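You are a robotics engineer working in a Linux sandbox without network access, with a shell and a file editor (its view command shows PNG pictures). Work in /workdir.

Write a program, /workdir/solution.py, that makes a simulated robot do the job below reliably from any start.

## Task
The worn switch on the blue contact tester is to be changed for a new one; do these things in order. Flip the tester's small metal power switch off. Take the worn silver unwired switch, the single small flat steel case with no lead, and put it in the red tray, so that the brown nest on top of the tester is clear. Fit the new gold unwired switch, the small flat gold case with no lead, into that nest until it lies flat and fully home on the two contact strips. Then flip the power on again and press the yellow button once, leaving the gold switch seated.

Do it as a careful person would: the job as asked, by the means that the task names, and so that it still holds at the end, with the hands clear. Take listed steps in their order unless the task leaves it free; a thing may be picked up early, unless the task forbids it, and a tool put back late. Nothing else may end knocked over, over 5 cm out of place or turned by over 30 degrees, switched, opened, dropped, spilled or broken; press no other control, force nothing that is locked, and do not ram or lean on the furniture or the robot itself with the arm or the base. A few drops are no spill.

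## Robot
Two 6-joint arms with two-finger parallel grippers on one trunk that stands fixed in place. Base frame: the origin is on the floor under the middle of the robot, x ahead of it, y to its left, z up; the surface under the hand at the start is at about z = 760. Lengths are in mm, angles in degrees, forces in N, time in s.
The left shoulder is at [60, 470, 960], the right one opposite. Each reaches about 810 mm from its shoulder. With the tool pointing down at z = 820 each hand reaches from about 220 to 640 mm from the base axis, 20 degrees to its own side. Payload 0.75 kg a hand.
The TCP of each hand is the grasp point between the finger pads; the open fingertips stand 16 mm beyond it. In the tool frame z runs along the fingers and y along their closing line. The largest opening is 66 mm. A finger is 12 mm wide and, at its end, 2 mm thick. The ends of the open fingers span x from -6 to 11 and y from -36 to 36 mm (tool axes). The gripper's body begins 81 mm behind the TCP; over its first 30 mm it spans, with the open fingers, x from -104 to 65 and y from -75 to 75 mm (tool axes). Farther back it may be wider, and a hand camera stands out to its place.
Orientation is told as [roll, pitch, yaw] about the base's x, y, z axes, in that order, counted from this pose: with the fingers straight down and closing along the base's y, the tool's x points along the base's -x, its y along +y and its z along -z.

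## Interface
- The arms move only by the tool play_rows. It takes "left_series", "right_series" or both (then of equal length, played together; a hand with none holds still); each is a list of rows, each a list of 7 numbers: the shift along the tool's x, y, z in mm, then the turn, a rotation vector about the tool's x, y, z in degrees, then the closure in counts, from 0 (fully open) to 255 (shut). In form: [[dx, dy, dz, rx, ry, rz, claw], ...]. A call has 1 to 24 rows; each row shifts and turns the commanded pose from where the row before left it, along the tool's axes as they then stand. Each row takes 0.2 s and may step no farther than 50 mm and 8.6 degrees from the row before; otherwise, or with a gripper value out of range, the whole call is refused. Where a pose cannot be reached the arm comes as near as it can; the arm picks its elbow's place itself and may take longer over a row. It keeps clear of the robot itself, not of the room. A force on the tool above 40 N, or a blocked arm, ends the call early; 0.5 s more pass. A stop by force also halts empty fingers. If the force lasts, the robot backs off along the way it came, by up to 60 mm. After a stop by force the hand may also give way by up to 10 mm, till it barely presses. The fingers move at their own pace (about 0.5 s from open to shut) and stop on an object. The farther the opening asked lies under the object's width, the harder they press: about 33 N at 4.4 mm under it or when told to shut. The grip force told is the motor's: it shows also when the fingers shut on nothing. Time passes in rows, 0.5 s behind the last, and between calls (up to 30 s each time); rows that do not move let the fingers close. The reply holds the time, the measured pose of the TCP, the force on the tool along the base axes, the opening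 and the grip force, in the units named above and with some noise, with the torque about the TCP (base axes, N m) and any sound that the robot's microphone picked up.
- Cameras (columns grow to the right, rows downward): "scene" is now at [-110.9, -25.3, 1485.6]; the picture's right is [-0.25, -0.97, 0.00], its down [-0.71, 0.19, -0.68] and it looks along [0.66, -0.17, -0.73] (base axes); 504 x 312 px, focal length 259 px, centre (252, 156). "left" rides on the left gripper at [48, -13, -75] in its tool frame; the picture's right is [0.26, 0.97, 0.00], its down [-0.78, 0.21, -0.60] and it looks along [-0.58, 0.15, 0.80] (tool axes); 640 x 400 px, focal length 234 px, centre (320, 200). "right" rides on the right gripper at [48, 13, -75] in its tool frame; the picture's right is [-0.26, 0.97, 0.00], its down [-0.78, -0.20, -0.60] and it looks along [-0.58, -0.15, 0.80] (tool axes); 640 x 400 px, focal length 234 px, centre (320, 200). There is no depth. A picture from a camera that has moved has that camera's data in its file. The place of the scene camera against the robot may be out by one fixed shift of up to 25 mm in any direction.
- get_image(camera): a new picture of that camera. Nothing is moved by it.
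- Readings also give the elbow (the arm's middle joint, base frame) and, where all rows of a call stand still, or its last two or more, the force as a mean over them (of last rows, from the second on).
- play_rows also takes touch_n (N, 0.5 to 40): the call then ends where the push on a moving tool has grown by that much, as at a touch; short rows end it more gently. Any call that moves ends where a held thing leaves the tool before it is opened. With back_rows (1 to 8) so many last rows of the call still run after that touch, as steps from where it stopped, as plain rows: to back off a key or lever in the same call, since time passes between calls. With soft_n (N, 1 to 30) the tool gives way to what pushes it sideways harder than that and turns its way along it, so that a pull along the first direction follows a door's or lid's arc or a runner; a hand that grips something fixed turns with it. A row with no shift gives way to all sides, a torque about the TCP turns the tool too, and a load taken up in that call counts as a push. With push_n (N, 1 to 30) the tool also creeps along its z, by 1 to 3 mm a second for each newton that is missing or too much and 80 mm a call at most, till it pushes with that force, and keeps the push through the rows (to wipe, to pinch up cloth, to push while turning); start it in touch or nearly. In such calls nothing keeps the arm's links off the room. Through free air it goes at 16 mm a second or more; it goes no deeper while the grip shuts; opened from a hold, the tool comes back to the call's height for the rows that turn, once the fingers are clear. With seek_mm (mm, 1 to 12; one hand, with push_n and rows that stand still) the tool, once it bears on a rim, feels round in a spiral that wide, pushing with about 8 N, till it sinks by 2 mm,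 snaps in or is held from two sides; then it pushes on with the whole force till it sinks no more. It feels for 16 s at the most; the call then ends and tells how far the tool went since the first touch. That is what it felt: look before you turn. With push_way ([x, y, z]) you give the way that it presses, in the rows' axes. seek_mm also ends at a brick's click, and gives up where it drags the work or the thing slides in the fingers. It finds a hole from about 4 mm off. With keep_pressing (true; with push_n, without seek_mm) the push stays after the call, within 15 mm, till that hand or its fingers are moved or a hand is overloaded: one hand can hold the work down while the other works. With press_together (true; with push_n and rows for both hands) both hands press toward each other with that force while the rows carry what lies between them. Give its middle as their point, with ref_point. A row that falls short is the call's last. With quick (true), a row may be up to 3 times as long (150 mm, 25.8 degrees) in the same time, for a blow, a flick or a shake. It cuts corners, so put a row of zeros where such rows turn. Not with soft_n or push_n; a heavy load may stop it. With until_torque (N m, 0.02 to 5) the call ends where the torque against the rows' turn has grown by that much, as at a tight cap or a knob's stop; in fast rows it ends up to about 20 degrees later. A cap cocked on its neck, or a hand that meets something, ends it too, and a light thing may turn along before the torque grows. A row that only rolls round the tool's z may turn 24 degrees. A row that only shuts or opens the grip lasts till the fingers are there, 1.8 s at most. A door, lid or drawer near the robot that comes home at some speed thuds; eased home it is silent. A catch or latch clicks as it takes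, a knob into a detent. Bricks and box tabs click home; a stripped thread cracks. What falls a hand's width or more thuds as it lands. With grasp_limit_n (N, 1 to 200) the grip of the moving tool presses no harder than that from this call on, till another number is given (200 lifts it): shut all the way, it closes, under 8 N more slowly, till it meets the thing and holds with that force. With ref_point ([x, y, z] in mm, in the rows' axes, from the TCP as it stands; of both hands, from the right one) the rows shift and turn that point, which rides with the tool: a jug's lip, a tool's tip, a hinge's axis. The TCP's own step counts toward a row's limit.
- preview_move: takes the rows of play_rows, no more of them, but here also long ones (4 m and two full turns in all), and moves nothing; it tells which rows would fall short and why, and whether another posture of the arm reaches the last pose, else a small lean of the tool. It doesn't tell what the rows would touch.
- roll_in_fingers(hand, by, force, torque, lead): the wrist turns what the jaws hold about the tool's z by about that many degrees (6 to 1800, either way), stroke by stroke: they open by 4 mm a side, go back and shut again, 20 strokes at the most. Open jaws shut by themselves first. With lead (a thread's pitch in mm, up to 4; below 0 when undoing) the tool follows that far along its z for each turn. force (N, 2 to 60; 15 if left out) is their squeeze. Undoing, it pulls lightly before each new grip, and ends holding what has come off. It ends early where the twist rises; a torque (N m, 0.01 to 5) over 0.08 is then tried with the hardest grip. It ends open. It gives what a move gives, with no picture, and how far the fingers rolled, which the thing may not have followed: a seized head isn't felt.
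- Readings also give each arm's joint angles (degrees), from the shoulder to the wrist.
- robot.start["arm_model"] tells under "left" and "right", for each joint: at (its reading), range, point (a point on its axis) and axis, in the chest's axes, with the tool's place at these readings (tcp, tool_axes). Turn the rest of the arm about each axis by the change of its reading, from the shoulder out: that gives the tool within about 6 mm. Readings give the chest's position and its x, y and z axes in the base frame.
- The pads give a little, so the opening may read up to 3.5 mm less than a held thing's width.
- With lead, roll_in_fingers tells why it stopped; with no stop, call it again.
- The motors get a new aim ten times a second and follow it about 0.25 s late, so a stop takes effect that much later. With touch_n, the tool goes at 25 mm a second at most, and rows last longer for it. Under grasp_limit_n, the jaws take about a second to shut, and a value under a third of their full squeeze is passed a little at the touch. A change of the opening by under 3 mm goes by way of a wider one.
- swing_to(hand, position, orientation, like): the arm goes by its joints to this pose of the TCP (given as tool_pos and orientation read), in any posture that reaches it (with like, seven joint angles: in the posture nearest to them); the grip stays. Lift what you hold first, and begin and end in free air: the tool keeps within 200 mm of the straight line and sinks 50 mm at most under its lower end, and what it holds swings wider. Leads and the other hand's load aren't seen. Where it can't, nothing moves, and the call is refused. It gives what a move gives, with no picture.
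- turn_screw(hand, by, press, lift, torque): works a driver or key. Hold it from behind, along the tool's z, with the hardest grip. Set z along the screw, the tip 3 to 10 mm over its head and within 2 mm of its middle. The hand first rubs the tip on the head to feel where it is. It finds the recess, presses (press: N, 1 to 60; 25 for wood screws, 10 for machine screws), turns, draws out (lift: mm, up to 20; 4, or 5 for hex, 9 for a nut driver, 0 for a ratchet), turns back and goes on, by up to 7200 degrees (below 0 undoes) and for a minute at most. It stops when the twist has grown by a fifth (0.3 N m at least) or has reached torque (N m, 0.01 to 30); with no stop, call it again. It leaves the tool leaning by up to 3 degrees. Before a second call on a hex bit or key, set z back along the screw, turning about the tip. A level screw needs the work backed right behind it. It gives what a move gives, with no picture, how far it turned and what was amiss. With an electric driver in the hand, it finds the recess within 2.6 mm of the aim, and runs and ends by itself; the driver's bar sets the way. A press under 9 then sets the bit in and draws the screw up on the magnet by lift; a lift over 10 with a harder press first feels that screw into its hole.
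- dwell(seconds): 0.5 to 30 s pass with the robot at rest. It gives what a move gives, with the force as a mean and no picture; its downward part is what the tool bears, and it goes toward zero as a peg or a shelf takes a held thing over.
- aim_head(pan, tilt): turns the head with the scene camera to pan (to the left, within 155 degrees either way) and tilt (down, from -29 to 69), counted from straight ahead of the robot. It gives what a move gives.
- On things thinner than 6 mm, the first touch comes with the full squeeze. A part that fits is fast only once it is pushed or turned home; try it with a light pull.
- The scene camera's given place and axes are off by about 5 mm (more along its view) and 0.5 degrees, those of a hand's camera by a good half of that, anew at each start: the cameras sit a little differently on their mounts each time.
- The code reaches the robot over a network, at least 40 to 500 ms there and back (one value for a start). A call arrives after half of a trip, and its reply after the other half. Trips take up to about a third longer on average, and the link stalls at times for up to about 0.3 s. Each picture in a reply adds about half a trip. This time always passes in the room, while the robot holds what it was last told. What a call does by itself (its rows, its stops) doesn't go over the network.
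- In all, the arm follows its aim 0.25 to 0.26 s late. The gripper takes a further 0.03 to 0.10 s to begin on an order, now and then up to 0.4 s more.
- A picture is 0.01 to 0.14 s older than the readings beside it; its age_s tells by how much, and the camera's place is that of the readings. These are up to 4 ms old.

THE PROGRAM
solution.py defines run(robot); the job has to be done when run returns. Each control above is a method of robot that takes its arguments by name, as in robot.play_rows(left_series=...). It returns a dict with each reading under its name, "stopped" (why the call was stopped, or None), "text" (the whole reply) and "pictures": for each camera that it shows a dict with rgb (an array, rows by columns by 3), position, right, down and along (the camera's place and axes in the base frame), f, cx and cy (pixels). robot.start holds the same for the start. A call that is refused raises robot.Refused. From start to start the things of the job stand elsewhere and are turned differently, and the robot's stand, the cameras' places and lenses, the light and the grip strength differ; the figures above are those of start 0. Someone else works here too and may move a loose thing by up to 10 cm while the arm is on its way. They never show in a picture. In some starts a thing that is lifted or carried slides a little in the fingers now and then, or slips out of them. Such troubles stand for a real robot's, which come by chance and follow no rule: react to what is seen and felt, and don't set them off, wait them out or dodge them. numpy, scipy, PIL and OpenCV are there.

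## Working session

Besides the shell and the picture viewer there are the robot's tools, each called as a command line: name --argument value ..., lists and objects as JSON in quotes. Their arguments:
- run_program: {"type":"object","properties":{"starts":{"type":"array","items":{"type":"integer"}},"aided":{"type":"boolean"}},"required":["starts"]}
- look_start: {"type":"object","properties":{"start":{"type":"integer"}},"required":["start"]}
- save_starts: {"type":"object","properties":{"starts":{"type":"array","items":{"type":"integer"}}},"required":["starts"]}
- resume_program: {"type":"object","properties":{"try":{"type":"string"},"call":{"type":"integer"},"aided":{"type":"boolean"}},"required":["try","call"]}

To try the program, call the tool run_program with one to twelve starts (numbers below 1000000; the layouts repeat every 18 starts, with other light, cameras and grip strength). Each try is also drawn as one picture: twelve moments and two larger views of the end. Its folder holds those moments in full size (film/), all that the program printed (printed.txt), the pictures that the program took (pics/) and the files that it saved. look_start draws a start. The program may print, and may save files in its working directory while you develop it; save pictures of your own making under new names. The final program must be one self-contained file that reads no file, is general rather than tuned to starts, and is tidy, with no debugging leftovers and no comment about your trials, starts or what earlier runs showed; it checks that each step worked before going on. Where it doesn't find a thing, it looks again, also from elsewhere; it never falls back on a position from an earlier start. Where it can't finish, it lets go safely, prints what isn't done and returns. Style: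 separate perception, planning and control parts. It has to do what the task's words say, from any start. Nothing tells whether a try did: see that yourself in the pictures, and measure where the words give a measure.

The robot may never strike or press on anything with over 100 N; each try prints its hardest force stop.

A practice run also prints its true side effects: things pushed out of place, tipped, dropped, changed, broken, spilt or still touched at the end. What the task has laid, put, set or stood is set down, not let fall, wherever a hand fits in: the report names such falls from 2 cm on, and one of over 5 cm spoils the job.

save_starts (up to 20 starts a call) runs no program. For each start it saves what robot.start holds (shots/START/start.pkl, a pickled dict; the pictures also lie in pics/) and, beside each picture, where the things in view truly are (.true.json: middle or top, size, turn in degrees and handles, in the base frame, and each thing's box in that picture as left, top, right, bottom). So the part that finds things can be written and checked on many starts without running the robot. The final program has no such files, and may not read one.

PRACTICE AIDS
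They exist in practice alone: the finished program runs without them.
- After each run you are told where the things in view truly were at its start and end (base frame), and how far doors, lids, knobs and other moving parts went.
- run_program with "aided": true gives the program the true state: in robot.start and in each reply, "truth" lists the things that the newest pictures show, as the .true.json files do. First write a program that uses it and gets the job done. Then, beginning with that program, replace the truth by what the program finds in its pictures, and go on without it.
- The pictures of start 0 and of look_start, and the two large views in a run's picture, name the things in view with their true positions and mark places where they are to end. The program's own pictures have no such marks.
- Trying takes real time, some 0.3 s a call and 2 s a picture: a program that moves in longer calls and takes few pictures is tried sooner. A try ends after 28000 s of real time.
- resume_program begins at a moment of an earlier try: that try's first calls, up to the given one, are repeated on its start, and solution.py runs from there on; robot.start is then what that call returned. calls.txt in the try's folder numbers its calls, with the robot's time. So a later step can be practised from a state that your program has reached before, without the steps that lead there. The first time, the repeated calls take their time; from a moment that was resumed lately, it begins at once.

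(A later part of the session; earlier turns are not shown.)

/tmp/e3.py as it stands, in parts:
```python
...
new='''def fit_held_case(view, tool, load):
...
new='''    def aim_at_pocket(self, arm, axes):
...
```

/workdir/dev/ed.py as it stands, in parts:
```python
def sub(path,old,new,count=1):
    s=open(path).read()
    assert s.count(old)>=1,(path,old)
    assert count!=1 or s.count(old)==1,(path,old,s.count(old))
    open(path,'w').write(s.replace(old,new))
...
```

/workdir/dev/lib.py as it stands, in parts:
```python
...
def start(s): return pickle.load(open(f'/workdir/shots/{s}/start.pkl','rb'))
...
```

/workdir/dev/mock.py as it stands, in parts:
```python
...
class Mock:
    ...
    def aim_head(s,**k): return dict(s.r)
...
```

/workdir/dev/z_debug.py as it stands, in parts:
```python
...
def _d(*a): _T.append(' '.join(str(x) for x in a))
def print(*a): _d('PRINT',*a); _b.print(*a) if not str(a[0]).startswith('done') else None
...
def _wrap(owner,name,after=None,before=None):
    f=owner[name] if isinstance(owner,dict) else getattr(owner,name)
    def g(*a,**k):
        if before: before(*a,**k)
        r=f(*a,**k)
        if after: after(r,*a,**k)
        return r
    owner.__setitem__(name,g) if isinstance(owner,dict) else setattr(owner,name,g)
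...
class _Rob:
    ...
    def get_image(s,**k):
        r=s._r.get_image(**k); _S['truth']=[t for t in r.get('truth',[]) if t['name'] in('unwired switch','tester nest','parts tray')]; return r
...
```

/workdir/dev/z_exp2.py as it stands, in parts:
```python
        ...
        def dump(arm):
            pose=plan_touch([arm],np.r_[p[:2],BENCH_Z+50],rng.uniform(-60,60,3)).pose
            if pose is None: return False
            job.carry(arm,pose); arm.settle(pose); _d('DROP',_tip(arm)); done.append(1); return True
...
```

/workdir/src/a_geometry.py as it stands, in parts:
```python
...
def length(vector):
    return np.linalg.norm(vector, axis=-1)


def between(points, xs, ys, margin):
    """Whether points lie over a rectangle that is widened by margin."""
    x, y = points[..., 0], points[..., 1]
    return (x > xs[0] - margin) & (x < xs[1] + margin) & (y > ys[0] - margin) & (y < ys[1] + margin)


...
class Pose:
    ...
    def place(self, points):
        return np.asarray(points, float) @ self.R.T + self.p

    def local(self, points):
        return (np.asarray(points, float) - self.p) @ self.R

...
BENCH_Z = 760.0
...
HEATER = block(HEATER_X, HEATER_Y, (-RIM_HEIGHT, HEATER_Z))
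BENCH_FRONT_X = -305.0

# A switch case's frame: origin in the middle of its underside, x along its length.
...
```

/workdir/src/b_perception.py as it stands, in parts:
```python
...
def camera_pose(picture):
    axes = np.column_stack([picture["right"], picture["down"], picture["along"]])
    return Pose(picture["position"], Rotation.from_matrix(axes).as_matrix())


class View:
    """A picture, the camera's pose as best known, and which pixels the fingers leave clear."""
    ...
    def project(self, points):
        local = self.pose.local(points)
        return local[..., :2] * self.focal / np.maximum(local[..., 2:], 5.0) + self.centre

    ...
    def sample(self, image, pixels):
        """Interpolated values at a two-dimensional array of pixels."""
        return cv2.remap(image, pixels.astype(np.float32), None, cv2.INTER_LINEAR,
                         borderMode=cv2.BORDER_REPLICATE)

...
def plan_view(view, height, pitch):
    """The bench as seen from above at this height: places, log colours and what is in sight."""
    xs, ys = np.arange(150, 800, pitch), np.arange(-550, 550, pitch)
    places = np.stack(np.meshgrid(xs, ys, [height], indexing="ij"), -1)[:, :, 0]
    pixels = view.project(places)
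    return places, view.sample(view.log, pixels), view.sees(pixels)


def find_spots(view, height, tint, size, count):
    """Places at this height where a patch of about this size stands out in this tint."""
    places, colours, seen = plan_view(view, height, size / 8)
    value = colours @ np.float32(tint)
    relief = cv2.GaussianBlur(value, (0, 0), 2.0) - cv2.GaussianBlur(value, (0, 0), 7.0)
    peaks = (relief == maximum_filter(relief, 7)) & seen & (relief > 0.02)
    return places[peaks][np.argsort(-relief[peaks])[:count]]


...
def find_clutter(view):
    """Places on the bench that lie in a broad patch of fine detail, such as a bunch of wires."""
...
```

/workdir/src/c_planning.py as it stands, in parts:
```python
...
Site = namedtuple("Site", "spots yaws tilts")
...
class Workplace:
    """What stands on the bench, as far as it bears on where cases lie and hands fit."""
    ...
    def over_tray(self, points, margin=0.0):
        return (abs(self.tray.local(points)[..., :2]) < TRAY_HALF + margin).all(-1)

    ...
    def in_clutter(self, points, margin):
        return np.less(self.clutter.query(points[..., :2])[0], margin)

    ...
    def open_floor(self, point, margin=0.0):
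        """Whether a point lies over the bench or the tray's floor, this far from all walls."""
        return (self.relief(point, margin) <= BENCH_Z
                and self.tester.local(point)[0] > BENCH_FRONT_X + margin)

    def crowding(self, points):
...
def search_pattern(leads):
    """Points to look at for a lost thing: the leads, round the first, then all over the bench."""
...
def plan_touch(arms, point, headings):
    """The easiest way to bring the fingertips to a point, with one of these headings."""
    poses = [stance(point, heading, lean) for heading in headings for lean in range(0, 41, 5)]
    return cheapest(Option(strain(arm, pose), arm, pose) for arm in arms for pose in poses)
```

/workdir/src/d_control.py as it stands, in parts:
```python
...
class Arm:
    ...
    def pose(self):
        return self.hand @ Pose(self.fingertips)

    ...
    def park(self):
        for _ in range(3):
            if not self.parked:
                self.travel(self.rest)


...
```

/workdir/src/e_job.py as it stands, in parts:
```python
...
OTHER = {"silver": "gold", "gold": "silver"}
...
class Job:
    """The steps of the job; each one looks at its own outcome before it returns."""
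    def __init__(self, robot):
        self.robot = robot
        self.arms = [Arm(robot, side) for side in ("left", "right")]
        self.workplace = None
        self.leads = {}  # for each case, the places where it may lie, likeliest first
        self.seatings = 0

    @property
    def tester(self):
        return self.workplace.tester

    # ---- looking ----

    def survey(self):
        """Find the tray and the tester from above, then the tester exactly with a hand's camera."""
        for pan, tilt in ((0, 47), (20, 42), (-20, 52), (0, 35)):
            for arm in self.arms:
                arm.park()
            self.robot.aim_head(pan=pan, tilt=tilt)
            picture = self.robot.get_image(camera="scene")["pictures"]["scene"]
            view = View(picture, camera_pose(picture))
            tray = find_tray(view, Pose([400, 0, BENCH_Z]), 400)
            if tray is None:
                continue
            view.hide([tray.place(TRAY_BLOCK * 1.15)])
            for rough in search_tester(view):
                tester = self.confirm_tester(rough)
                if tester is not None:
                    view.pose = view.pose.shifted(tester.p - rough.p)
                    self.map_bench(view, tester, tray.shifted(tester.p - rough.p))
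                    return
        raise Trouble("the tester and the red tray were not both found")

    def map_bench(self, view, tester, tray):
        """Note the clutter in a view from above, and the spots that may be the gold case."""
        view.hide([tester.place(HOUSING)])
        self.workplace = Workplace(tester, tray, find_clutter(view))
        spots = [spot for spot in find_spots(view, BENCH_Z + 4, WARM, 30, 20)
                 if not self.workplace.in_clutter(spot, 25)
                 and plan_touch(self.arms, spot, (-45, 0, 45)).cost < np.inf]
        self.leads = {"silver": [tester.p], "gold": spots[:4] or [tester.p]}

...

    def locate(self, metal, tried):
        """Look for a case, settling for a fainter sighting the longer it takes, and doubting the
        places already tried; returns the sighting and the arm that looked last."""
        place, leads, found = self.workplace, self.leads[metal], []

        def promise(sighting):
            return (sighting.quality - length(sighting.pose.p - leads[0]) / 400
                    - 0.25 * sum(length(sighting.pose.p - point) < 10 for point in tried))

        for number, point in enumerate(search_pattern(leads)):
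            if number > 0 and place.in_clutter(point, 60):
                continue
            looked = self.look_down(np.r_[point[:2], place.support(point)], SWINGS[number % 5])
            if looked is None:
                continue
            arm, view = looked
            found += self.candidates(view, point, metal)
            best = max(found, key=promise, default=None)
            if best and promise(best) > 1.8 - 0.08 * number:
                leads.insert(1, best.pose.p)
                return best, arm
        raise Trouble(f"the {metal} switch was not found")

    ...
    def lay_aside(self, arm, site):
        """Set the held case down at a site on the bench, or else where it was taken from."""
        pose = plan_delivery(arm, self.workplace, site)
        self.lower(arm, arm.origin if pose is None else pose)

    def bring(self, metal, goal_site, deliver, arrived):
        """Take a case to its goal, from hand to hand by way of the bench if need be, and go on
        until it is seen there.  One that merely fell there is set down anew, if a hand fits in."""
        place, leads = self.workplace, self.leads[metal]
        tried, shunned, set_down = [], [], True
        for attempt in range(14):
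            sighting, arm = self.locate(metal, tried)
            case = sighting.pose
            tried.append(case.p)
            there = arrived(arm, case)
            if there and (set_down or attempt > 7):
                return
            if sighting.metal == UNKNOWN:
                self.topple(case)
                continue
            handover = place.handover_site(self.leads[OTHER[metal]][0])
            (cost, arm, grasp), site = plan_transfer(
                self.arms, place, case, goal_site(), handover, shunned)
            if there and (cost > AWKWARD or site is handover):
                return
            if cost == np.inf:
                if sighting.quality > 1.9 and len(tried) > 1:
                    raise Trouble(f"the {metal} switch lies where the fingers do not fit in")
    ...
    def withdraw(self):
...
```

```bash
cd /workdir && cat src/d_control.py; cat dev/z_debug.py; cat dev/z_drop.py; cat dev/build.sh; cat dev/ed.py
```

```text
# ======================================================================================
# Control
# ======================================================================================

class Calibration:
    """How an arm's true pose departs from its readings, learnt from sightings of the tester.

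    The unknowns are the zeros of the six joints, the camera's seat on the hand and the place of
    the shoulder.  An error is a shift and a turn of the hand, in base axes.
    """

    SPREAD = np.array([2.5, 0.5, 0.5, 2, 2, 2, 2, 2, 2, 0.3, 0.3, 0.3, 18, 18, 2])
    NOISE = np.array([1, 1, 1, 0.25, 0.25, 0.25])

    def __init__(self, chain):
        self.chain, self.sightings = chain, []
        self.unknowns, self.covariance = np.zeros(15), np.diag(self.SPREAD ** 2)
        self.remainder = np.zeros(6)

    def sensitivity(self, joints):
        tool, jacobian = self.chain.forward(joints)
        return np.hstack([jacobian, np.kron(np.eye(2), tool.R), np.eye(6, 3)])

    def error(self, joints):
        return self.sensitivity(joints) @ self.unknowns + self.remainder

    def doubt(self, joints):
        """How far (mm) the hand may truly be from where it is reckoned to be."""
        gain = self.sensitivity(joints)[:3]
        return min(45.0, 3 + 2.5 * np.trace(gain @ self.covariance @ gain.T) ** 0.5)

    def learn(self, joints, error):
        """Fit the unknowns anew to all sightings, giving little weight to stray ones."""
        self.sightings.append((self.sensitivity(joints) / self.NOISE[:, None], error / self.NOISE))
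        gains, errors = map(np.array, zip(*self.sightings))
        weights = np.ones(len(errors))
        for _ in range(5):
            self.covariance = np.linalg.inv(np.einsum("n,nij,nik", weights, gains, gains)
                                            + np.diag(self.SPREAD ** -2))
            self.unknowns = self.covariance @ np.einsum("n,nij,ni", weights, gains, errors)
            weights = 1 / (1 + ((gains @ self.unknowns - errors) ** 2).mean(1) / 2)
        self.remainder += error - self.error(joints)


class Arm:
    """One arm: its true pose as far as the pictures have told it, and moves in that frame."""

    def __init__(self, robot, side):
        self.robot, self.side = robot, side
        self.chain = Chain(robot.start, side)
        self.calibration = Calibration(self.chain)
        self.clicks = 0
        self.take_in(robot.start)
        self.aim, self.closure = self.joints, 0
        self.load, self.origin = None, None
        self.fingertips = np.zeros(3)
        self.mount = self.reading.inverse() @ camera_pose(robot.start["pictures"][side])
        self.portraits = [robot.start["pictures"][side]["rgb"]]
        self.rest = stance(np.array([270, self.chain.shoulder[1] * 0.75, BENCH_Z + 280]), 0, 0)

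    # ---- what is known of the arm ----

    def take_in(self, reply):
        angles = Rotation.from_euler("xyz", reply[f"{self.side}_orientation"], degrees=True)
        self.reading = Pose(reply[f"{self.side}_tool_pos"], angles.as_matrix() @ FINGERS_DOWN)
        self.joints = self.chain.inverse(
            self.reading, np.array(reply[f"{self.side}_joint angles"])[Chain.USED])
        self.error = self.calibration.error(self.joints)
        self.opening, self.force = reply[f"{self.side}_width"], reply[f"{self.side}_force"]
        self.clicks += "click" in str(reply.get("heard"))

    @property
    def hand(self):
        """The frame that carries the camera; the fingers stand a little off it."""
        return self.reading.displaced(self.error)

    @property
    def pose(self):
        return self.hand @ Pose(self.fingertips)

    @property
    def camera(self):
        return self.mount.p - self.fingertips

    @property
    def holding(self):
        return self.closure == 255 and self.opening > 3.0

    @property
    def parked(self):
        return length(self.pose.p - self.rest.p) < 40

    def as_reading(self, pose):
        """The reading that stands for a true pose, going by the error in the present posture."""
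        return (pose @ Pose(-self.fingertips)).displaced(-self.error)

    def reading_at(self, pose):
        """The reading that stands for a true pose, going by the error in the posture there."""
        error = self.calibration.error(self.chain.posture(self.as_reading(pose)))
        return (pose @ Pose(-self.fingertips)).displaced(-error)

    def correct(self, correction):
        """Learn from a correction that carries the hand from its reckoned pose to its true one."""
        self.error = self.reading.displacement_to(correction @ self.hand)
        self.calibration.learn(self.joints, self.error)

    def correct_height(self, rise):
        self.calibration.remainder[2] += rise
        self.error = self.calibration.error(self.joints)

    def look(self):
        """A view from the hand's camera; the first few also tell how it sits to the fingers."""
        calibrating = self.closure == 0 and len(self.portraits) < 5
        if calibrating:
            self.take_in(self.robot.dwell(seconds=1.0))
        picture = self.robot.get_image(camera=self.side)["pictures"][self.side]
        if calibrating:
            self.calibrate(picture)
        self.reading = camera_pose(picture) @ self.mount.inverse()
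        view = View(picture, self.hand @ self.mount)
        view.hide([self.pose.place(finger) for hull in FINGER_HULLS
                   for finger in both_fingers(hull, self.opening)])
        return view

    def calibrate(self, picture):
        """In the mean of several pictures the room blurs while the open fingers stay sharp."""
        self.portraits.append(picture["rgb"])
        blend = View({**picture, "rgb": np.mean(self.portraits, axis=0)}, self.mount)
        fingers, share = fit_fingers(blend, Pose([0, 0, 0]), FULL_OPENING)
        if share > 0.7:
            self.fingertips = fingers.place(TIP) - TIP

    # ---- moves ----

    def leverage(self, joints):
        """How far the tool sinks (mm) for a degree of the shoulder."""
        return -self.chain.forward(joints)[1][2, 1]

    def sinking(self, depth):
        """The turn of the shoulder alone that lowers the tool by depth."""
        return np.array([0, depth / self.leverage(self.joints), 0, 0, 0, 0])

    def within_backlash(self, slack, joints):
        """Friction holds each joint up to so far behind its command; most of all the shoulder,
        and the more so the farther it reaches."""
        most = np.array([0.14, 0.6 + self.leverage(joints) / 17.5, 0.5, 0.13, 0.24, 0.18])
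        return np.clip(slack, -most, most)

    def play(self, rows):
        """Play rows; False if they were cut short."""
        for first in range(0, len(rows), 24):
            series = [[*map(float, row), self.closure] for row in rows[first:first + 24]]
            reply = self.robot.play_rows(**{f"{self.side}_series": series})
            self.take_in(reply)
            if reply["stopped"] or any("out of reach" in key for key in reply):
                self.aim = self.joints
                return False
        return True

    def command(self, aims, pressing=False):
        """Lead the motors' aim through these joint postures; False if it was cut short."""
        poses = [self.chain.forward(aim)[0] for aim in (self.aim, *aims)]
        self.aim = aims[-1]
        whole = self.play([row for step in zip(poses, poses[1:]) for row in rows_between(*step)])
        if not pressing:
            self.aim = self.joints + self.within_backlash(self.aim - self.joints, self.joints)
        return whole

    def trace(self, goals):
        """Joint postures along straight lines through the goals, slowing into each."""
        path, here, joints = [], self.reading, self.joints
        for goal in goals:
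            end = self.chain.posture(goal)
            count = max(length(goal.p - here.p) / 28, abs(end - joints).max() / 6)
            shares = np.linspace(0, 1, int(count) + 2)[1:]
            if count > 0.5:
                shares = np.r_[shares[:-1], 1 - np.array([0.4, 0.1, 0]) / len(shares)]
            for share in shares:
                guess = joints + share * (end - joints)
                pose = Pose(here.p + share * (goal.p - here.p), self.chain.forward(guess)[0].R)
                path.append(self.chain.inverse(self.chain.within_reach(pose), guess))
            here, joints = goal, end
        return path

    def move(self, *goals, press=0.0):
        """Go through the goals in one sweep, taking up the joints' backlash on the way.

        With press the shoulder is then told to sink so many mm more, which the soft arm turns
        into about as many newtons on what it meets.
        """
        joints, slack, aims = self.joints, self.aim - self.joints, []
        for posture in self.trace([self.reading_at(goal) for goal in goals]):
            slack = self.within_backlash(slack, posture) + 12 * (posture - joints)
            joints, slack = posture, self.within_backlash(slack, posture)
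            aims.append(joints + slack)
        if press:
            aims.append(aims[-1] + self.sinking(press))
        return self.command(aims, pressing=press > 0)

    def nudge(self, goal):
        """Make a small correction without the shoulder, whose friction lets it move only in
        jumps of several mm; the tool's lean gives a little instead."""
        target, weights = self.as_reading(goal), np.array([1, 1, 1, 0.4, 0.4, 0.4])
        error = self.reading.displacement_to(target)
        jacobian = self.chain.forward(self.joints)[1] * [1, 0, 1, 1, 1, 1]
        step = np.linalg.lstsq(weights[:, None] * jacobian, weights * error, rcond=None)[0]
        return self.command([self.joints + step + self.within_backlash(12 * step, self.joints)])

    def settle(self, goal, across=1.5, upright=2.5):
        """Move to a goal and correct until the tool is within these distances of it; False if
        the arm was stopped."""
        for _ in range(6):
            miss = self.pose.p - goal.p
            far = length(miss) > 8 or length(turn_between(self.pose.R, goal.R)) > 3
            if not far and length(miss[:2]) <= across and abs(miss[2]) <= upright:
                break
            if not (self.move if far else self.nudge)(goal):
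                return False
        return True

    def travel(self, goal):
        """Go to a goal over everything on the bench; False if the arm was stopped on the way."""
        here = self.pose
        if length((goal.p - here.p)[:2]) < 15 and length(turn_between(here.R, goal.R)) < 12:
            return self.move(goal)
        return self.move(*[raised(end) for end in (here, goal) if raised(end).p[2] > end.p[2] + 5],
                         goal)

    def touch_down(self, goal, doubt):
        """Sink to a goal, and up to doubt (mm) beyond, until something bears the tool, then ease
        off; returns by how much the tool has risen again, or None if nothing bore it."""
        borne = False
        for depth in np.arange(0, doubt + 1, 5.0):
            lower = goal.shifted(-depth * UP)
            if not self.move(lower, press=6.0):
                break
            height, borne = self.pose.p[2], self.force[2] > 24
            if not borne and height > lower.p[2] - 2.5:
                self.command([self.aim + self.sinking(6.0)], pressing=True)
                borne = self.pose.p[2] > height - 1.5
            if borne:
                break
        lowest = self.pose.p[2]
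        self.command([self.joints])
        return max(0.0, self.pose.p[2] - lowest) if borne else None

    def grip(self, opening):
        closure = round(255 * (1 - opening / FULL_OPENING))
        if closure != self.closure:
            self.closure = closure
            self.play([np.zeros(6)])

    def park(self):
        for _ in range(3):
            if not self.parked:
                self.travel(self.rest)


def rows_between(start, end):
    """The fewest rows (without closure) that take a command from one pose to another."""
    twist = Rotation.from_matrix(start.R.T @ end.R).as_rotvec(degrees=True)
    count = 1 + int(max(length(end.p - start.p) / 49, length(twist) / 8.5))
    return [np.r_[(end.p - start.p) @ start.R @ turn(twist * step / count), twist] / count
            for step in range(count)]


# ---- dev only ----
import pickle as _pk, functools as _ft, builtins as _b
np.set_printoptions(suppress=True,linewidth=200,precision=1)
_LOG=[]; _T=[]; _S={}
def _d(*a): _T.append(' '.join(str(x) for x in a))
def print(*a): _d('PRINT',*a); _b.print(*a) if not str(a[0]).startswith('done') else None
def _P(p): return 'None' if p is None else f'{p.p} y{p.yaw:.1f} t{p.tilt:.1f}'
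def _tip(a):
    W=_S['job'].workplace
    p=a.pose.place(TIP); return f"{a.side[0]} tip{p if W is None else W.tester.local(p)} h{heading_of(a.pose):.0f} l{a.pose.tilt:.0f} w{a.opening}"
def _wrap(owner,name,after=None,before=None):
    f=owner[name] if isinstance(owner,dict) else getattr(owner,name)
    def g(*a,**k):
        if before: before(*a,**k)
        r=f(*a,**k)
        if after: after(r,*a,**k)
        return r
    owner.__setitem__(name,g) if isinstance(owner,dict) else setattr(owner,name,g)
class _Lite:
    def __init__(s,v): s.rgb,s.pose,s.focal,s.centre=v.rgb.astype(np.uint8),v.pose,v.focal,v.centre
def _look(v,a):
    _S['n']+=1
    for e in _LOG[:-3]:
        if isinstance(e['view'],View): e['view']=_Lite(e['view'])
    _LOG.append(dict(view=v,n=_S['n'],side=a.side,arm=a,tool_cam=v.pose.inverse()@a.pose,opening=a.opening,truth=_S.get('truth')))
    _d(f' look#{len(_LOG)-1}',_tip(a))
def _take(r,a,reply):
    if reply.get('stopped') or any('out of reach' in k for k in reply): _d('  STOP',reply.get('stopped'),[k for k in reply if 'reach' in k],reply[a.side+'_force'])
    snd=[(k,reply[k]) for k in reply if 'sound' in k or 'heard' in k]
    if snd: _d('  SOUND',snd)
    _S['clock']=reply['clock']; _S['F']=reply[a.side+'_force']
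def _loc(p):
    W=_S['job'].workplace; return _P(p if W is None or p is None else W.tester.inverse()@p)
def _true():
    T=_S.get('truth') or []; n=[t for t in T if t['name']=='tester nest']; c=[t for t in T if t['name']=='unwired switch']
    if not(n and c): return ''
    d=min(([*(np.array(t['centre'])-n[0]['top']-[0,0,6]),t['tilt']] for t in c),key=lambda d:np.abs(d[:2]).sum()); return f'TRUE{np.array(d)}'
_G=globals()
_wrap(Arm,'look',_look); _wrap(Arm,'take_in',_take)
_wrap(Arm,'calibrate',lambda r,a,p:_d('  fingers',a.side,a.fingertips,'mount err',(a.reading.inverse()@camera_pose(p)).p-a.mount.p))
_wrap(Arm,'correct',None,lambda a,e:_d('  correct',e.place(a.pose.p)-a.pose.p,turn_between(np.eye(3),e.R),f'doubt {a.calibration.doubt(a.joints):.0f}'))
_wrap(Arm,'correct_height',None,lambda a,e:_d(f'  correct z {e:.1f}'))
_LAG=[]
_cmd=Arm.command
def _command(a,aims,pressing=False):
    j0,a0=a.joints.copy(),a.aim.copy(); r=_cmd(a,aims,pressing)
    _LAG.append(dict(side=a.side,j0=j0,a0=a0,aims=np.array(aims),j1=a.joints.copy(),lev=a.leverage(a.joints),pressing=pressing,ok=r,holding=a.holding)); return r
Arm.command=_command
_wrap(Arm,'move',lambda r,a,*g,**k:_d(f'   move t{_S["clock"]}',_tip(a),'miss',a.pose.p-g[-1].p,k or '',_S['F'] if k else ''))
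_wrap(Arm,'nudge',lambda r,a,g:_d(f'   move nudge t{_S["clock"]}',_tip(a),'miss',a.pose.p-g.p))
_wrap(Arm,'touch_down',lambda r,a,g,d:_d('  touch',r))
_wrap(Arm,'grip',lambda r,a,o:_d('  grip',round(o),_tip(a)))
_wrap(_G,'track_tester',lambda r,v,e,d:_d('  TRACK FAIL',d) if r is None else None)
_wrap(_G,'find_tray',lambda r,*a:_d('  tray',_loc(r)))
_wrap(_G,'find_cases',lambda r,v,c,s:r and _d('  cases',round(c[2]),*[f'| {_loc(x.pose)} q{x.quality:.2f} {x.metal} {"" if x.alone else "crowded"}' for x in sorted(r,key=lambda x:-x.quality)[:2]]))
_wrap(_G,'find_cases',None,lambda v,c,s:_LOG[-1].setdefault('calls',[]).append((c,s)))
_wrap(_G,'fit_held_case',lambda r,v,t,g:_d('  held',g.p,'->',r.p,turn_between(g.R,r.R),'KEPT' if r is g else '',_loc(t@r),_true()))
_wrap(_G,'fit_nested_case',lambda r,v,t,*a:_d('  nested',_loc(r[1]),f'{r[0]:.2f}'))
_wrap(_G,'seating_margin',lambda r,v,t:_d(f'  seated room {r:.2f}',_true()))
_wrap(_G,'read_display',lambda r,*a:_d('  ink',None if r is None else f'{np.nanpercentile(r,90):.2f} seen {np.isfinite(r).mean():.2f}'))
_wrap(_G,'same_text',lambda r,a,b:_d('  corr',np.corrcoef(a[np.isfinite(a+b)],b[np.isfinite(a+b)])[0,1]))
_wrap(_G,'plan_transfer',lambda r,*a:_d('PLAN',f'{r[0].cost:.0f}',r[0].arm and (r[0].arm.side,round(heading_of(r[0].pose)),round(r[0].pose.tilt),'skew',round(wrap(heading_of(r[0].pose)-a[2].yaw,90))),'direct' if r[1] is a[3] else 'handover'))
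_wrap(Job,'locate',lambda r,*a:_d('FOUND',_loc(r[0].pose),f'q{r[0].quality:.2f}',r[0].metal))
for _n in('locate','lay_in_tray','lay_aside','flip_lever','press_button','pick','seat','let_go','gold_is_seated','unburden','topple'):
    _wrap(Job,_n,None,lambda *a,_n=_n,**k:_d(_n.upper(),*[x for x in a if isinstance(x,str)]))
_wrap(Job,'__init__',None,lambda j,r:_S.update(job=j,n=0))
_run=run
class _Rob:
    def __init__(s,r): s._r=r
    def __getattr__(s,n): return getattr(s._r,n)
    def get_image(s,**k):
        r=s._r.get_image(**k); _S['truth']=[t for t in r.get('truth',[]) if t['name'] in('unwired switch','tester nest','parts tray')]; return r
def run(robot):
    _S['truth0']=robot.start.get('truth')
    try: _run(_Rob(robot))
    finally:
        open('trace.txt','w').write('\n'.join(_T)+'\n')
        W=_S['job'].workplace
        out=[dict(rgb=e['view'].rgb.astype(np.uint8),pose=(e['view'].pose.p,e['view'].pose.R),f=e['view'].focal,c=e['view'].centre,tool_cam=(e['tool_cam'].p,e['tool_cam'].R),opening=e['opening'],side=e['side'],truth=e['truth'],calls=e.get('calls',[])) for e in _LOG]
        _pk.dump(_LAG,open('lag.pkl','wb')); _pk.dump(out,open('log.pkl','wb')); _pk.dump(W and (W.tester.p,W.tester.R),open('tester.pkl','wb'))
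_wrap(_G,'plan_toppling',lambda r,a,W,c:_d('PLANTOPPLE',f'{r.cost:.0f}',r.arm and (r.arm.side,round(heading_of(r.pose)),round(r.pose.tilt),W.tester.local(r.pose.place(TIP))),_loc(c)))


# ---- experiment: let go in mid-carry, over and over, and recover ----
import random as _rnd
_DROP=dict(armed=False)
_carry=Job.carry; _play=Arm.play
def _carry2(s,arm,goal):
    _DROP['in']=length((goal.p-arm.pose.p)[:2])>60
    try: _carry(s,arm,goal)
    finally: _DROP['in']=False
def _play2(a,rows):
    if _DROP['armed'] and _DROP.get('in') and a.holding and len(rows)>6:
        _DROP['armed']=False; k=_rnd.randint(2,len(rows)-2)
        if k>20: _play(a,rows[:k-20]); rows=rows[k-20:]; k=20
        series=[[*map(float,r),255 if i<k-1 else 140] for i,r in enumerate(rows[:k+1])]
        a.take_in(a.robot.play_rows(**{a.side+'_series':series})); a.aim=a.joints
        _d('DROP',_tip(a)); _play(a,[np.zeros(6)]); return False
    return _play(a,rows)
Job.carry=_carry2; Arm.play=_play2
def _truths():
    T=_S.get('truth') or []; n=_S['nest']
    return ' '.join(f"{np.array(t['centre'])-n-[0,0,6]} y{t['yaw']:.0f} t{t['tilt']}" for t in T if t['name']=='unwired switch')
_wrap(Job,'look_down',lambda r,*a:r and _d('  true',_truths()))
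def _run(robot):
    _S['nest']=np.array(next(t['top'] for t in robot.start['truth'] if t['name']=='tester nest'))
    _rnd.seed(int(abs(robot.start['left_force'][0]*1000+robot.start['left_tool_pos'][0]*77)))
    job = Job(robot); job.survey(); W=job.workplace
    def attempt(name,f,drop):
        _DROP['armed']=drop; _d('TASK',name); n=len(_LOG); t=len(_T)
        try: f(); ok='ok'
        except Trouble as e: ok=f'TROUBLE {e}'
        line=f"{name}: {ok} looks {n}-{len(_LOG)} drags {sum(l.startswith('DRAG') for l in _T[t:])} topples {sum(l.startswith('TOPPLE') for l in _T[t:])} stops {sum('force on' in l for l in _T[t:])}"
        _d('RESULT',line); _b.print(line) if drop else None
        return ok=='ok'
    globals()['print']=lambda *a:_d('PRINT',*a)
    to_nest=lambda: job.bring("silver",W.nest_site,job.seat,lambda arm,case: W.over_nest(case.p))
    for k in range(3):
        if not attempt('silver',job.discard_silver,True): break
        if k<2 and not attempt('back',to_nest,False): break
    if not W.over_nest(job.leads['silver'][0]):
        site=W.handover_site(job.leads['silver'][0])
        def aside(arm): job.lay_aside(arm,site); return True
        for k in range(2):
            if not attempt('gold',job.fit_gold,True): break
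            if k<1 and not attempt('aside',lambda: job.bring("gold",lambda:site,aside,lambda arm,case: not W.over_tester(case.p)),False): break
    job.withdraw()
#!/bin/bash
# usage: build.sh [files to append]
cd /workdir
cat src/[a-z]*.py "$@" > solution.py
python3 -m py_compile solution.py && wc -l solution.py
def sub(path,old,new,count=1):
    s=open(path).read()
    assert s.count(old)>=1,(path,old)
    assert count!=1 or s.count(old)==1,(path,old,s.count(old))
    open(path,'w').write(s.replace(old,new))
A,B,C,D,J=['/workdir/src/'+n+'.py' for n in('a_geometry','b_perception','c_planning','d_control','e_job')]
```

```bash
cd /workdir && ls runs/031_start51 runs/031_start51/film | head -40; ls runs/031_start51/pics | grep scene; cat runs/031_start51/pics/005_scene.json | head -50; python3 -c "
from PIL import Image
import glob
for f in sorted(glob.glob('runs/031_start51/film/*'))[:3]: print(f, Image.open(f).size)
"
```

```text
runs/031_start51:
calls.txt
film
film.png
lag.pkl
log.pkl
pics
printed.txt
solution.py
tester.pkl
trace.txt

runs/031_start51/film:
00_0s.png
01_19s.png
02_40s.png
03_67s.png
04_90s.png
05_122s.png
06_144s.png
07_186s.png
08_239s.png
09_302s.png
10_355s.png
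11_442s.png
000_scene.json
000_scene.png
005_scene.json
005_scene.png
{"position": [-108.0, 0.1, 1485.3], "right": [0.0006, -1.0, 0.0], "down": [-0.7321, -0.0004, -0.6812], "along": [0.6812, 0.0004, -0.7321], "f": 195.4, "cx": 252.0, "cy": 156.0, "age_s": 0.039}runs/031_start51/film/00_0s.png (640, 400)
runs/031_start51/film/01_19s.png (640, 400)
runs/031_start51/film/02_40s.png (640, 400)
```

```bash
cd /workdir && python3 -c "
from PIL import Image
a=Image.open('runs/031_start51/pics/005_scene.png').convert('RGB').resize((1008,624),Image.LANCZOS)
b=Image.open('runs/031_start51/film/01_19s.png').convert('RGB');c=Image.open('runs/031_start51/film/11_442s.png').convert('RGB')
o=Image.new('RGB',(1280,1024));o.paste(a,(0,0));o.paste(b,(0,624));o.paste(c,(640,624));o.save('dev/a.png')"
```

```text
(no output)
```

View /workdir/dev/a.png

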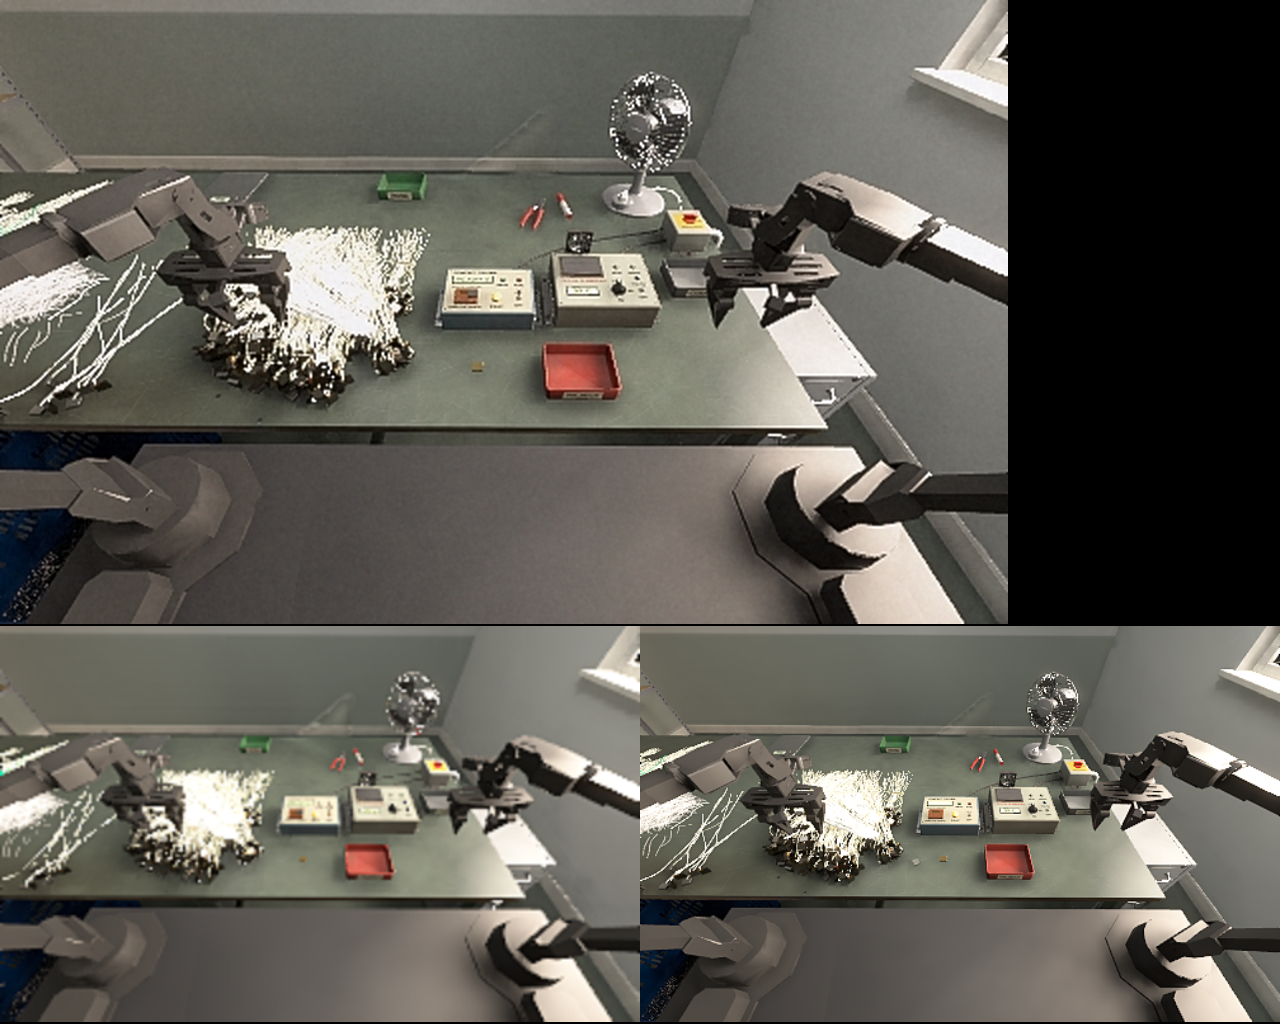

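```bash
cd /workdir && grep -n "FOUND\|PLAN\|PRINT\|SOUND\|LOCATE" runs/031_start51/trace.txt | head -60; grep -c "" runs/031_start51/trace.txt; grep -h "cases 760" runs/0[23]*/trace.txt | grep -o "\[ *-\?[0-9.]* *-1[6-9][0-9.]* *-\?[0-9.]*\] y[-0-9.]* t0.0 q[0-9.]* [a-z]* *[a-z]*" | awk '{print}' | sort | head -50
```

```text
8:PRINT done: find the tester
33:  SOUND [('heard', 'click')]
42:PRINT done: switch the power off
43:LOCATE silver
50:FOUND [  1.5 -16.7   0. ] y89.9 t0.0 q1.90 silver
51:PLAN 56 ('left', -1, 32, 'skew', 0) handover
88:LOCATE silver
98:FOUND [-213.4 -105.5  -72. ] y90.1 t0.0 q2.14 silver
99:PLAN 6 ('right', -1, 0, 'skew', 0) direct
118:PRINT silver switch: the case slipped from the fingers; looking again
122:LOCATE silver
159:FOUND [ -25.2 -171.7  -72. ] y178.9 t0.0 q1.81 silver
160:PLAN inf None direct
161:LOCATE silver
218:FOUND [ -15.1 -200.8  -72. ] y-178.2 t0.0 q1.49 silver
219:PLAN inf None direct
220:LOCATE silver
276:FOUND [ -25.1 -172.9  -72. ] y-2.7 t0.0 q1.60 silver
277:PLAN inf None direct
278:LOCATE silver
355:FOUND [ -25.7 -172.5  -72. ] y172.8 t0.0 q1.58 silver
356:PLAN inf None direct
357:LOCATE silver
436:PRINT stopped because the silver switch was not found; not done: put the silver switch in the red tray, seat the gold switch in the nest, switch the power on, press the yellow button
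440
```

```bash
cd /workdir && sed -n 99,162p runs/031_start51/trace.txt | cut -c1-190; grep -l "" runs/0[23]*/trace.txt | wc -l; grep -h "cases 760" runs/0[23]*/trace.txt | python3 -c "
import sys,re
for l in sys.stdin:
    for m in re.finditer(r'\[\s*(\S+)\s+(\S+)\s+(\S+)\s*\] y(\S+) t\S+ q(\S+) (\w+) ?(crowded)?',l):
        x,y,q=float(m[1]),float(m[2]),float(m[5])
        if -208<y<-159 and -47<x<107: print(x,y,q,m[6],m[7])
" | sort -k3 -n -r | head -20
```

```text
PLAN 6 ('right', -1, 0, 'skew', 0) direct
   move t121.8 l tip[-285.5  269.9  208.2] h-0 l2 w65.6 miss [0.5 3.9 0.2]  
PICK
  grip 48 r tip[-272.7 -443.5  211.1] h0 l1 w48.0
   move t128.2 r tip[-214.  -108.2  -44.3] h-1 l1 w48.0 miss [-0.8 -2.4 -2.3]  
 look#13 r tip[-213.9 -107.8  -44.6] h-1 l1 w48.0
  cases 760 | [-213.7 -104.   -72. ] y90.4 t0.0 q1.95 silver 
   move t130.3 r tip[-214.7 -104.7  -60.3] h-1 l0 w48.0 miss [-1.1 -0.7 -1.3]  
 look#14 r tip[-214.3 -104.3  -60.4] h-1 l0 w48.0
  cases 760 | [-213.8 -103.8  -72. ] y90.4 t0.0 q1.95 silver 
   move t132.1 r tip[-213.3 -103.9  -73.2] h-1 l0 w47.8 miss [ 0.6 -0.2 -1.2] {'press': 6.0} [-8.4, -12.3, 8.8]
  touch 0.08563399145111816
  correct z 1.4
  grip 48 r tip[-213.3 -103.3  -71.9] h-1 l0 w47.6
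   move nudge t135.3 r tip[-213.1 -104.9  -69.7] h-1 l1 w48.0 miss [ 0.3 -0.8 -0.8]
  grip 0 r tip[-212.5 -103.5  -67.1] h-1 l1 w22.8
LAY_IN_TRAY
  STOP stopped in row 13 (right hand): the held thing left the tool; the commanded pose is now the measured one [] [-13.0, -13.1, -1.0]
   move t140.4 r tip[-184.6 -198.7   46.6] h18 l1 w0.0 miss [-16.5  58.7   3.6]  
PRINT silver switch: the case slipped from the fingers; looking again
UNBURDEN
LET_GO
   move t142.1 r tip[-184.7 -196.7   57.8] h18 l0 w0.0 miss [ 0.2  2.1 -2.9]  
LOCATE silver
   move t144.4 r tip[-234.1 -179.8   42.9] h0 l0 w0.0 miss [ 1.1  3.3 -0.1]  
  grip 66 r tip[-234.6 -179.8   42.8] h0 l0 w66.0
 look#15 r tip[-234.6 -179.5   42.8] h0 l0 w66.0
  tray [-176.2 -251.6  -72. ] y91.4 t0.0
   move t148.6 r tip[-181.7 -180.3   44.2] h-0 l0 w66.0 miss [-1.5  1.5  1.2]  
  grip 66 r tip[-181.7 -180.3   44.2] h-0 l0 w66.0
 look#16 r tip[-181.6 -180.1   43.7] h-0 l0 w66.0
  tray [-180.2 -251.7  -72. ] y91.4 t0.0
  cases 763 | [ -28.7 -171.4  -69. ] y178.7 t0.0 q1.68 silver 
   move t152.3 r tip[-306.7 -213.9   43.3] h30 l0 w66.0 miss [ 0.8 -1.6  0.3]  
  grip 66 r tip[-306.7 -213.9   43.3] h30 l0 w66.0
 look#17 r tip[-306.5 -214.1   43. ] h30 l0 w66.0
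  tray [-176.2 -251.6  -72. ] y91.4 t0.0
   move t156.5 r tip[-238.3  -71.9   42.6] h-15 l10 w66.0 miss [-0.3 -0.4 -1.2]  
  grip 66 r tip[-238.3  -71.9   42.6] h-15 l10 w66.0
 look#18 r tip[-238.3  -71.4   42.4] h-15 l10 w66.0
   move t162.2 r tip[-210.5 -311.8   43.1] h45 l0 w66.0 miss [-1.1  1.   0.1]  
  grip 66 r tip[-210.5 -311.8   43.1] h45 l0 w66.0
 look#19 r tip[-209.8 -312.3   43. ] h45 l1 w66.0
  tray [-178.2 -251.7  -72. ] y91.4 t0.0
   move t166.9 r tip[-127.9 -180.2   41.8] h0 l0 w66.0 miss [-1.2 -0.1 -1.3]  
  grip 66 r tip[-127.9 -180.2   41.8] h0 l0 w66.0
 look#20 r tip[-127.7 -179.6   41.6] h0 l0 w66.0
  tray [-180.2 -249.7  -72. ] y91.4 t0.0
  cases 760 | [ -25.5 -172.3  -72. ] y176.9 t0.0 q1.64 silver  | [ -16.9 -201.2  -72. ] y-2.5 t0.0 q1.49 silver crowded
  cases 832 | [   8.  -252.8    0. ] y89.5 t0.0 q1.89 glare 
  cases 823 | [  21.6 -256.9   -9.2] y89.5 t0.0 q1.89 glare 
   move t170.3 r tip[-185.5 -177.6   40.9] h0 l0 w66.0 miss [ 0.  -0.6 -2.1]  
  grip 66 r tip[-185.5 -177.6   40.9] h0 l0 w66.0
 look#21 r tip[-185.7 -177.6   40.9] h0 l0 w66.0
  tray [-178.2 -249.7  -72. ] y91.4 t0.0
  cases 763 | [ -28.3 -171.6  -69. ] y178.9 t0.0 q1.81 silver 
   move t174.3 r tip[-254.7 -275.6   45.3] h30 l1 w66.0 miss [0.1 0.4 2.3]  
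  grip 66 r tip[-254.7 -275.6   45.3] h30 l1 w66.0
 look#22 r tip[-254.3 -275.8   45.3] h30 l1 w66.0
  tray [-180.2 -249.7  -72. ] y91.4 t0.0
FOUND [ -25.2 -171.7  -72. ] y178.9 t0.0 q1.81 silver
PLAN inf None direct
LOCATE silver
   move t177.9 r tip[-234.7 -183.2   44.5] h0 l0 w66.0 miss [ 0.4 -0.1  1.5]  
65
-24.2 -170.7 1.77 silver None
-16.2 -204.5 1.73 silver None
-2.5 -171.7 1.68 silver None
-25.5 -172.3 1.64 silver None
-26.5 -172.3 1.61 silver None
-16.2 -204.7 1.61 silver None
-25.1 -172.9 1.6 silver None
-13.3 -200.1 1.6 silver None
-25.8 -172.6 1.59 silver None
-24.9 -173.1 1.59 silver None
-25.7 -172.5 1.58 silver None
-25.3 -172.4 1.58 silver None
-16.5 -205.0 1.57 silver None
-24.7 -173.2 1.56 silver None
-16.0 -204.6 1.56 silver None
-12.7 -202.8 1.56 silver None
-16.2 -204.4 1.55 silver None
-16.1 -204.5 1.55 silver None
56.3 -171.8 1.53 silver None
-24.8 -172.1 1.53 silver crowded
```

```bash
cd /workdir && cp -r src src_bak_031 && python3 - <<'E'
exec(open('dev/ed.py').read())
sub(A,'''BENCH_FRONT_X = -305.0
''','''SLOT_X, SLOT_Y = (-35.0, 107.0), (-208.0, -159.0)  # between the two, where their flanges lie
BENCH_FRONT_X = -305.0
''')
sub(C,'''        return (self.relief(point, margin) <= BENCH_Z
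                and self.tester.local(point)[0] > BENCH_FRONT_X + margin)
''','''        local = self.tester.local(point)
        return (self.relief(point, margin) <= BENCH_Z and local[0] > BENCH_FRONT_X + margin
                and not between(local, SLOT_X, SLOT_Y, 0))
''')
sub(B,'''def find_spots(view, height, tint, size, count):
    """Places at this height where a patch of about this size stands out in this tint."""
    places, colours, seen = plan_view(view, height, size / 8)
    value = colours @ np.float32(tint)
    relief = cv2.GaussianBlur(value, (0, 0), 2.0) - cv2.GaussianBlur(value, (0, 0), 7.0)
    peaks = (relief == maximum_filter(relief, 7)) & seen & (relief > 0.02)
    return places[peaks][np.argsort(-relief[peaks])[:count]]
''','''def summits(places, relief, least):
    """The places of a relief's peaks that rise above least, highest first."""
    peaks = (relief == maximum_filter(relief, 7)) & (relief > least)
    return places[peaks][np.argsort(-relief[peaks])]


def find_spots(view, height, tint, size, count):
    """Places at this height where a patch of about this size stands out in this tint."""
    places, colours, seen = plan_view(view, height, size / 8)
    value = colours @ np.float32(tint)
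    relief = cv2.GaussianBlur(value, (0, 0), 2.0) - cv2.GaussianBlur(value, (0, 0), 7.0)
    return summits(places, relief * seen, 0.02)[:count]


def find_novelties(before, after):
    """Places on the bench where a view shows detail that an earlier one from there does not."""
    places, _, seen = plan_view(before, BENCH_Z + 4, 4.0)
    old, new = (cv2.GaussianBlur(length(view.sample(view.detail, before.project(places))),
                                 (0, 0), 2.5) for view in (before, after))
    return summits(places, (new - 1.5 * maximum_filter(old, 3)) * seen, 0.005)
''')
sub(J,'''        self.workplace = None
        self.leads''','''        self.workplace, self.overview = None, None
        self.leads''')
sub(J,'''        for pan, tilt in ((0, 47), (20, 42), (-20, 52), (0, 35)):
            for arm in self.arms:
                arm.park()
            self.robot.aim_head(pan=pan, tilt=tilt)
            picture = self.robot.get_image(camera="scene")["pictures"]["scene"]
            view = View(picture, camera_pose(picture))
''','''        for pan, tilt in ((0, 47), (20, 42), (-20, 52), (0, 35)):
            self.robot.aim_head(pan=pan, tilt=tilt)
            view = self.look_from_head()
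''')
sub(J,'''    # ---- looking ----

''','''    # ---- looking ----

    def look_from_head(self):
        for arm in self.arms:
            arm.park()
        picture = self.robot.get_image(camera="scene")["pictures"]["scene"]
        return View(picture, camera_pose(picture))

''')
sub(J,'''        self.workplace = Workplace(tester, tray, find_clutter(view))
''','''        self.workplace, self.overview = Workplace(tester, tray, find_clutter(view)), view
''')
sub(J,'''        place, leads, found = self.workplace, self.leads[metal], []

        def promise(sighting):
            return (sighting.quality - length(sighting.pose.p - leads[0]) / 400
                    - 0.25 * sum(length(sighting.pose.p - point) < 10 for point in tried))

        for number, point in enumerate(search_pattern(leads)):
            if number > 0 and place.in_clutter(point, 60):
                continue
''','''        place, leads, found = self.workplace, self.leads[metal], []
        points, likeliest = search_pattern(leads), [leads[0]]

        def promise(sighting):
            return (sighting.quality - length(likeliest - sighting.pose.p).min() / 400
                    - 0.25 * sum(length(sighting.pose.p - point) < 10 for point in tried))

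        for number in range(len(points)):
            if number == 3:
                novelties = self.novelties()
                for places in (leads, likeliest):
                    places += novelties
                points[number:number] = novelties
            point = points[number]
            if number > 0 and place.in_clutter(point, 60):
                continue
''')
sub(J,'''    def locate(self, metal, tried):
''','''    def novelties(self):
        """The plainest spots of the open bench where something lies that was not there at first."""
        return [spot for spot in find_novelties(self.overview, self.look_from_head())[:12]
                if self.workplace.open_floor(spot) and self.within_reach(spot)][:3]

    def within_reach(self, point):
        return plan_touch(self.arms, point, (-45, 0, 45)).cost < np.inf

    def locate(self, metal, tried):
''')
sub(J,'''                 if not self.workplace.in_clutter(spot, 25)
                 and plan_touch(self.arms, spot, (-45, 0, 45)).cost < np.inf]
''','''                 if not self.workplace.in_clutter(spot, 25) and self.within_reach(spot)]
''')
E
cat > dev/z_far.py <<'E'


# ---- experiment: lay the silver case somewhere on the bench, forget it, and search ----
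import random as _rnd
_SC=[]
def _nov(r,b,a):
    _SC.append(dict(before=b.rgb.astype(np.uint8),after=a.rgb.astype(np.uint8),pose=(b.pose.p,b.pose.R),f=b.focal,clear=b.clear,true=_S.get('put')))
    _d('NOVEL all',[np.round(p[:2]) for p in r[:6]]); _pk.dump(_SC,open('scenes.pkl','wb'))
_wrap(_G,'find_novelties',_nov)
_wrap(Job,'novelties',lambda r,j:_d('NOVEL',[np.round(p[:2]) for p in r],'put',_S.get('put')))
def _run(robot):
    _rnd.seed(int(abs(robot.start['left_force'][0]*1000+robot.start['left_tool_pos'][0]*77)))
    job = Job(robot); job.survey(); W=job.workplace
    globals()['print']=lambda *a:_d('PRINT',*a)
    for k in range(3):
        while True:
            p=np.array([_rnd.uniform(260,480),_rnd.uniform(-350,350),BENCH_Z])
            if W.open_floor(p,45) and not W.over_tray(p,45) and not W.in_clutter(p,45) and length((p-job.leads['gold'][0])[:2])>50 and job.within_reach(p): break
        site=Site([(p,0)],np.arange(0,360,30),[0])
        def aside(arm): job.lay_aside(arm,site); return True
        try: job.bring("silver",lambda:site,aside,lambda arm,case: length((case.p-p)[:2])<25)
        except Trouble as e: _b.print('setup trouble',e); break
        true=_S['put']=job.leads['silver'][0].copy()
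        far=max([W.tray.p,W.tester.place([-100,0,-72]),np.array([300,-200,760.])],key=lambda q:length(q-true))
        job.leads['silver'][:]=[far]; n=len(_LOG)
        try:
            s,_=job.locate('silver',[]); res=f'found {length((s.pose.p-true)[:2]):.0f} mm off, q {s.quality:.2f}'
        except Trouble as e: res=f'TROUBLE {e}'
        _b.print(f'{length(far-true):.0f} mm away: {res}, looks {len(_LOG)-n}')
        job.leads['silver'][:]=[true]
    job.withdraw()
E
dev/build.sh dev/z_debug.py dev/z_far.py; python3 dev/lint.py
```

```text
1935 solution.py
unused local locate places
unused local locate places
```

```bash
cd /workdir && python3 - <<'E'
exec(open('dev/ed.py').read())
sub(J,'''        place, leads, found = self.workplace, self.leads[metal], []
        points, likeliest = search_pattern(leads), [leads[0]]

''','''        place, leads = self.workplace, self.leads[metal]
        found, likeliest = [], leads[:1]

        def places_to_look():
            points = search_pattern(leads)
            yield from points[:3]
            novelties = self.novelties(self.leads[OTHER[metal]][0])
            leads.extend(novelties)
            likeliest.extend(novelties)
            yield from novelties + points[3:]

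''')
sub(J,'''        for number in range(len(points)):
            if number == 3:
                novelties = self.novelties()
                for places in (leads, likeliest):
                    places += novelties
                points[number:number] = novelties
            point = points[number]
''','''        for number, point in enumerate(places_to_look()):
''')
sub(J,'''    def novelties(self):
        """The plainest spots of the open bench where something lies that was not there at first."""
        return [spot for spot in find_novelties(self.overview, self.look_from_head())[:12]
                if self.workplace.open_floor(spot) and self.within_reach(spot)][:3]
''','''    def novelties(self, other_case):
        """The clearest spots where the head's camera sees something new on the open bench."""
        return [spot for spot in find_novelties(self.overview, self.look_from_head())[:12]
                if self.workplace.open_floor(spot) and length((spot - other_case)[:2]) > 60
                and self.within_reach(spot)][:3]
''')
sub('dev/z_far.py',"lambda r,j:_d('NOVEL'","lambda r,j,o:_d('NOVEL'")
E
dev/build.sh dev/z_debug.py dev/z_far.py; python3 dev/lint.py
```

```text
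1938 solution.py
```

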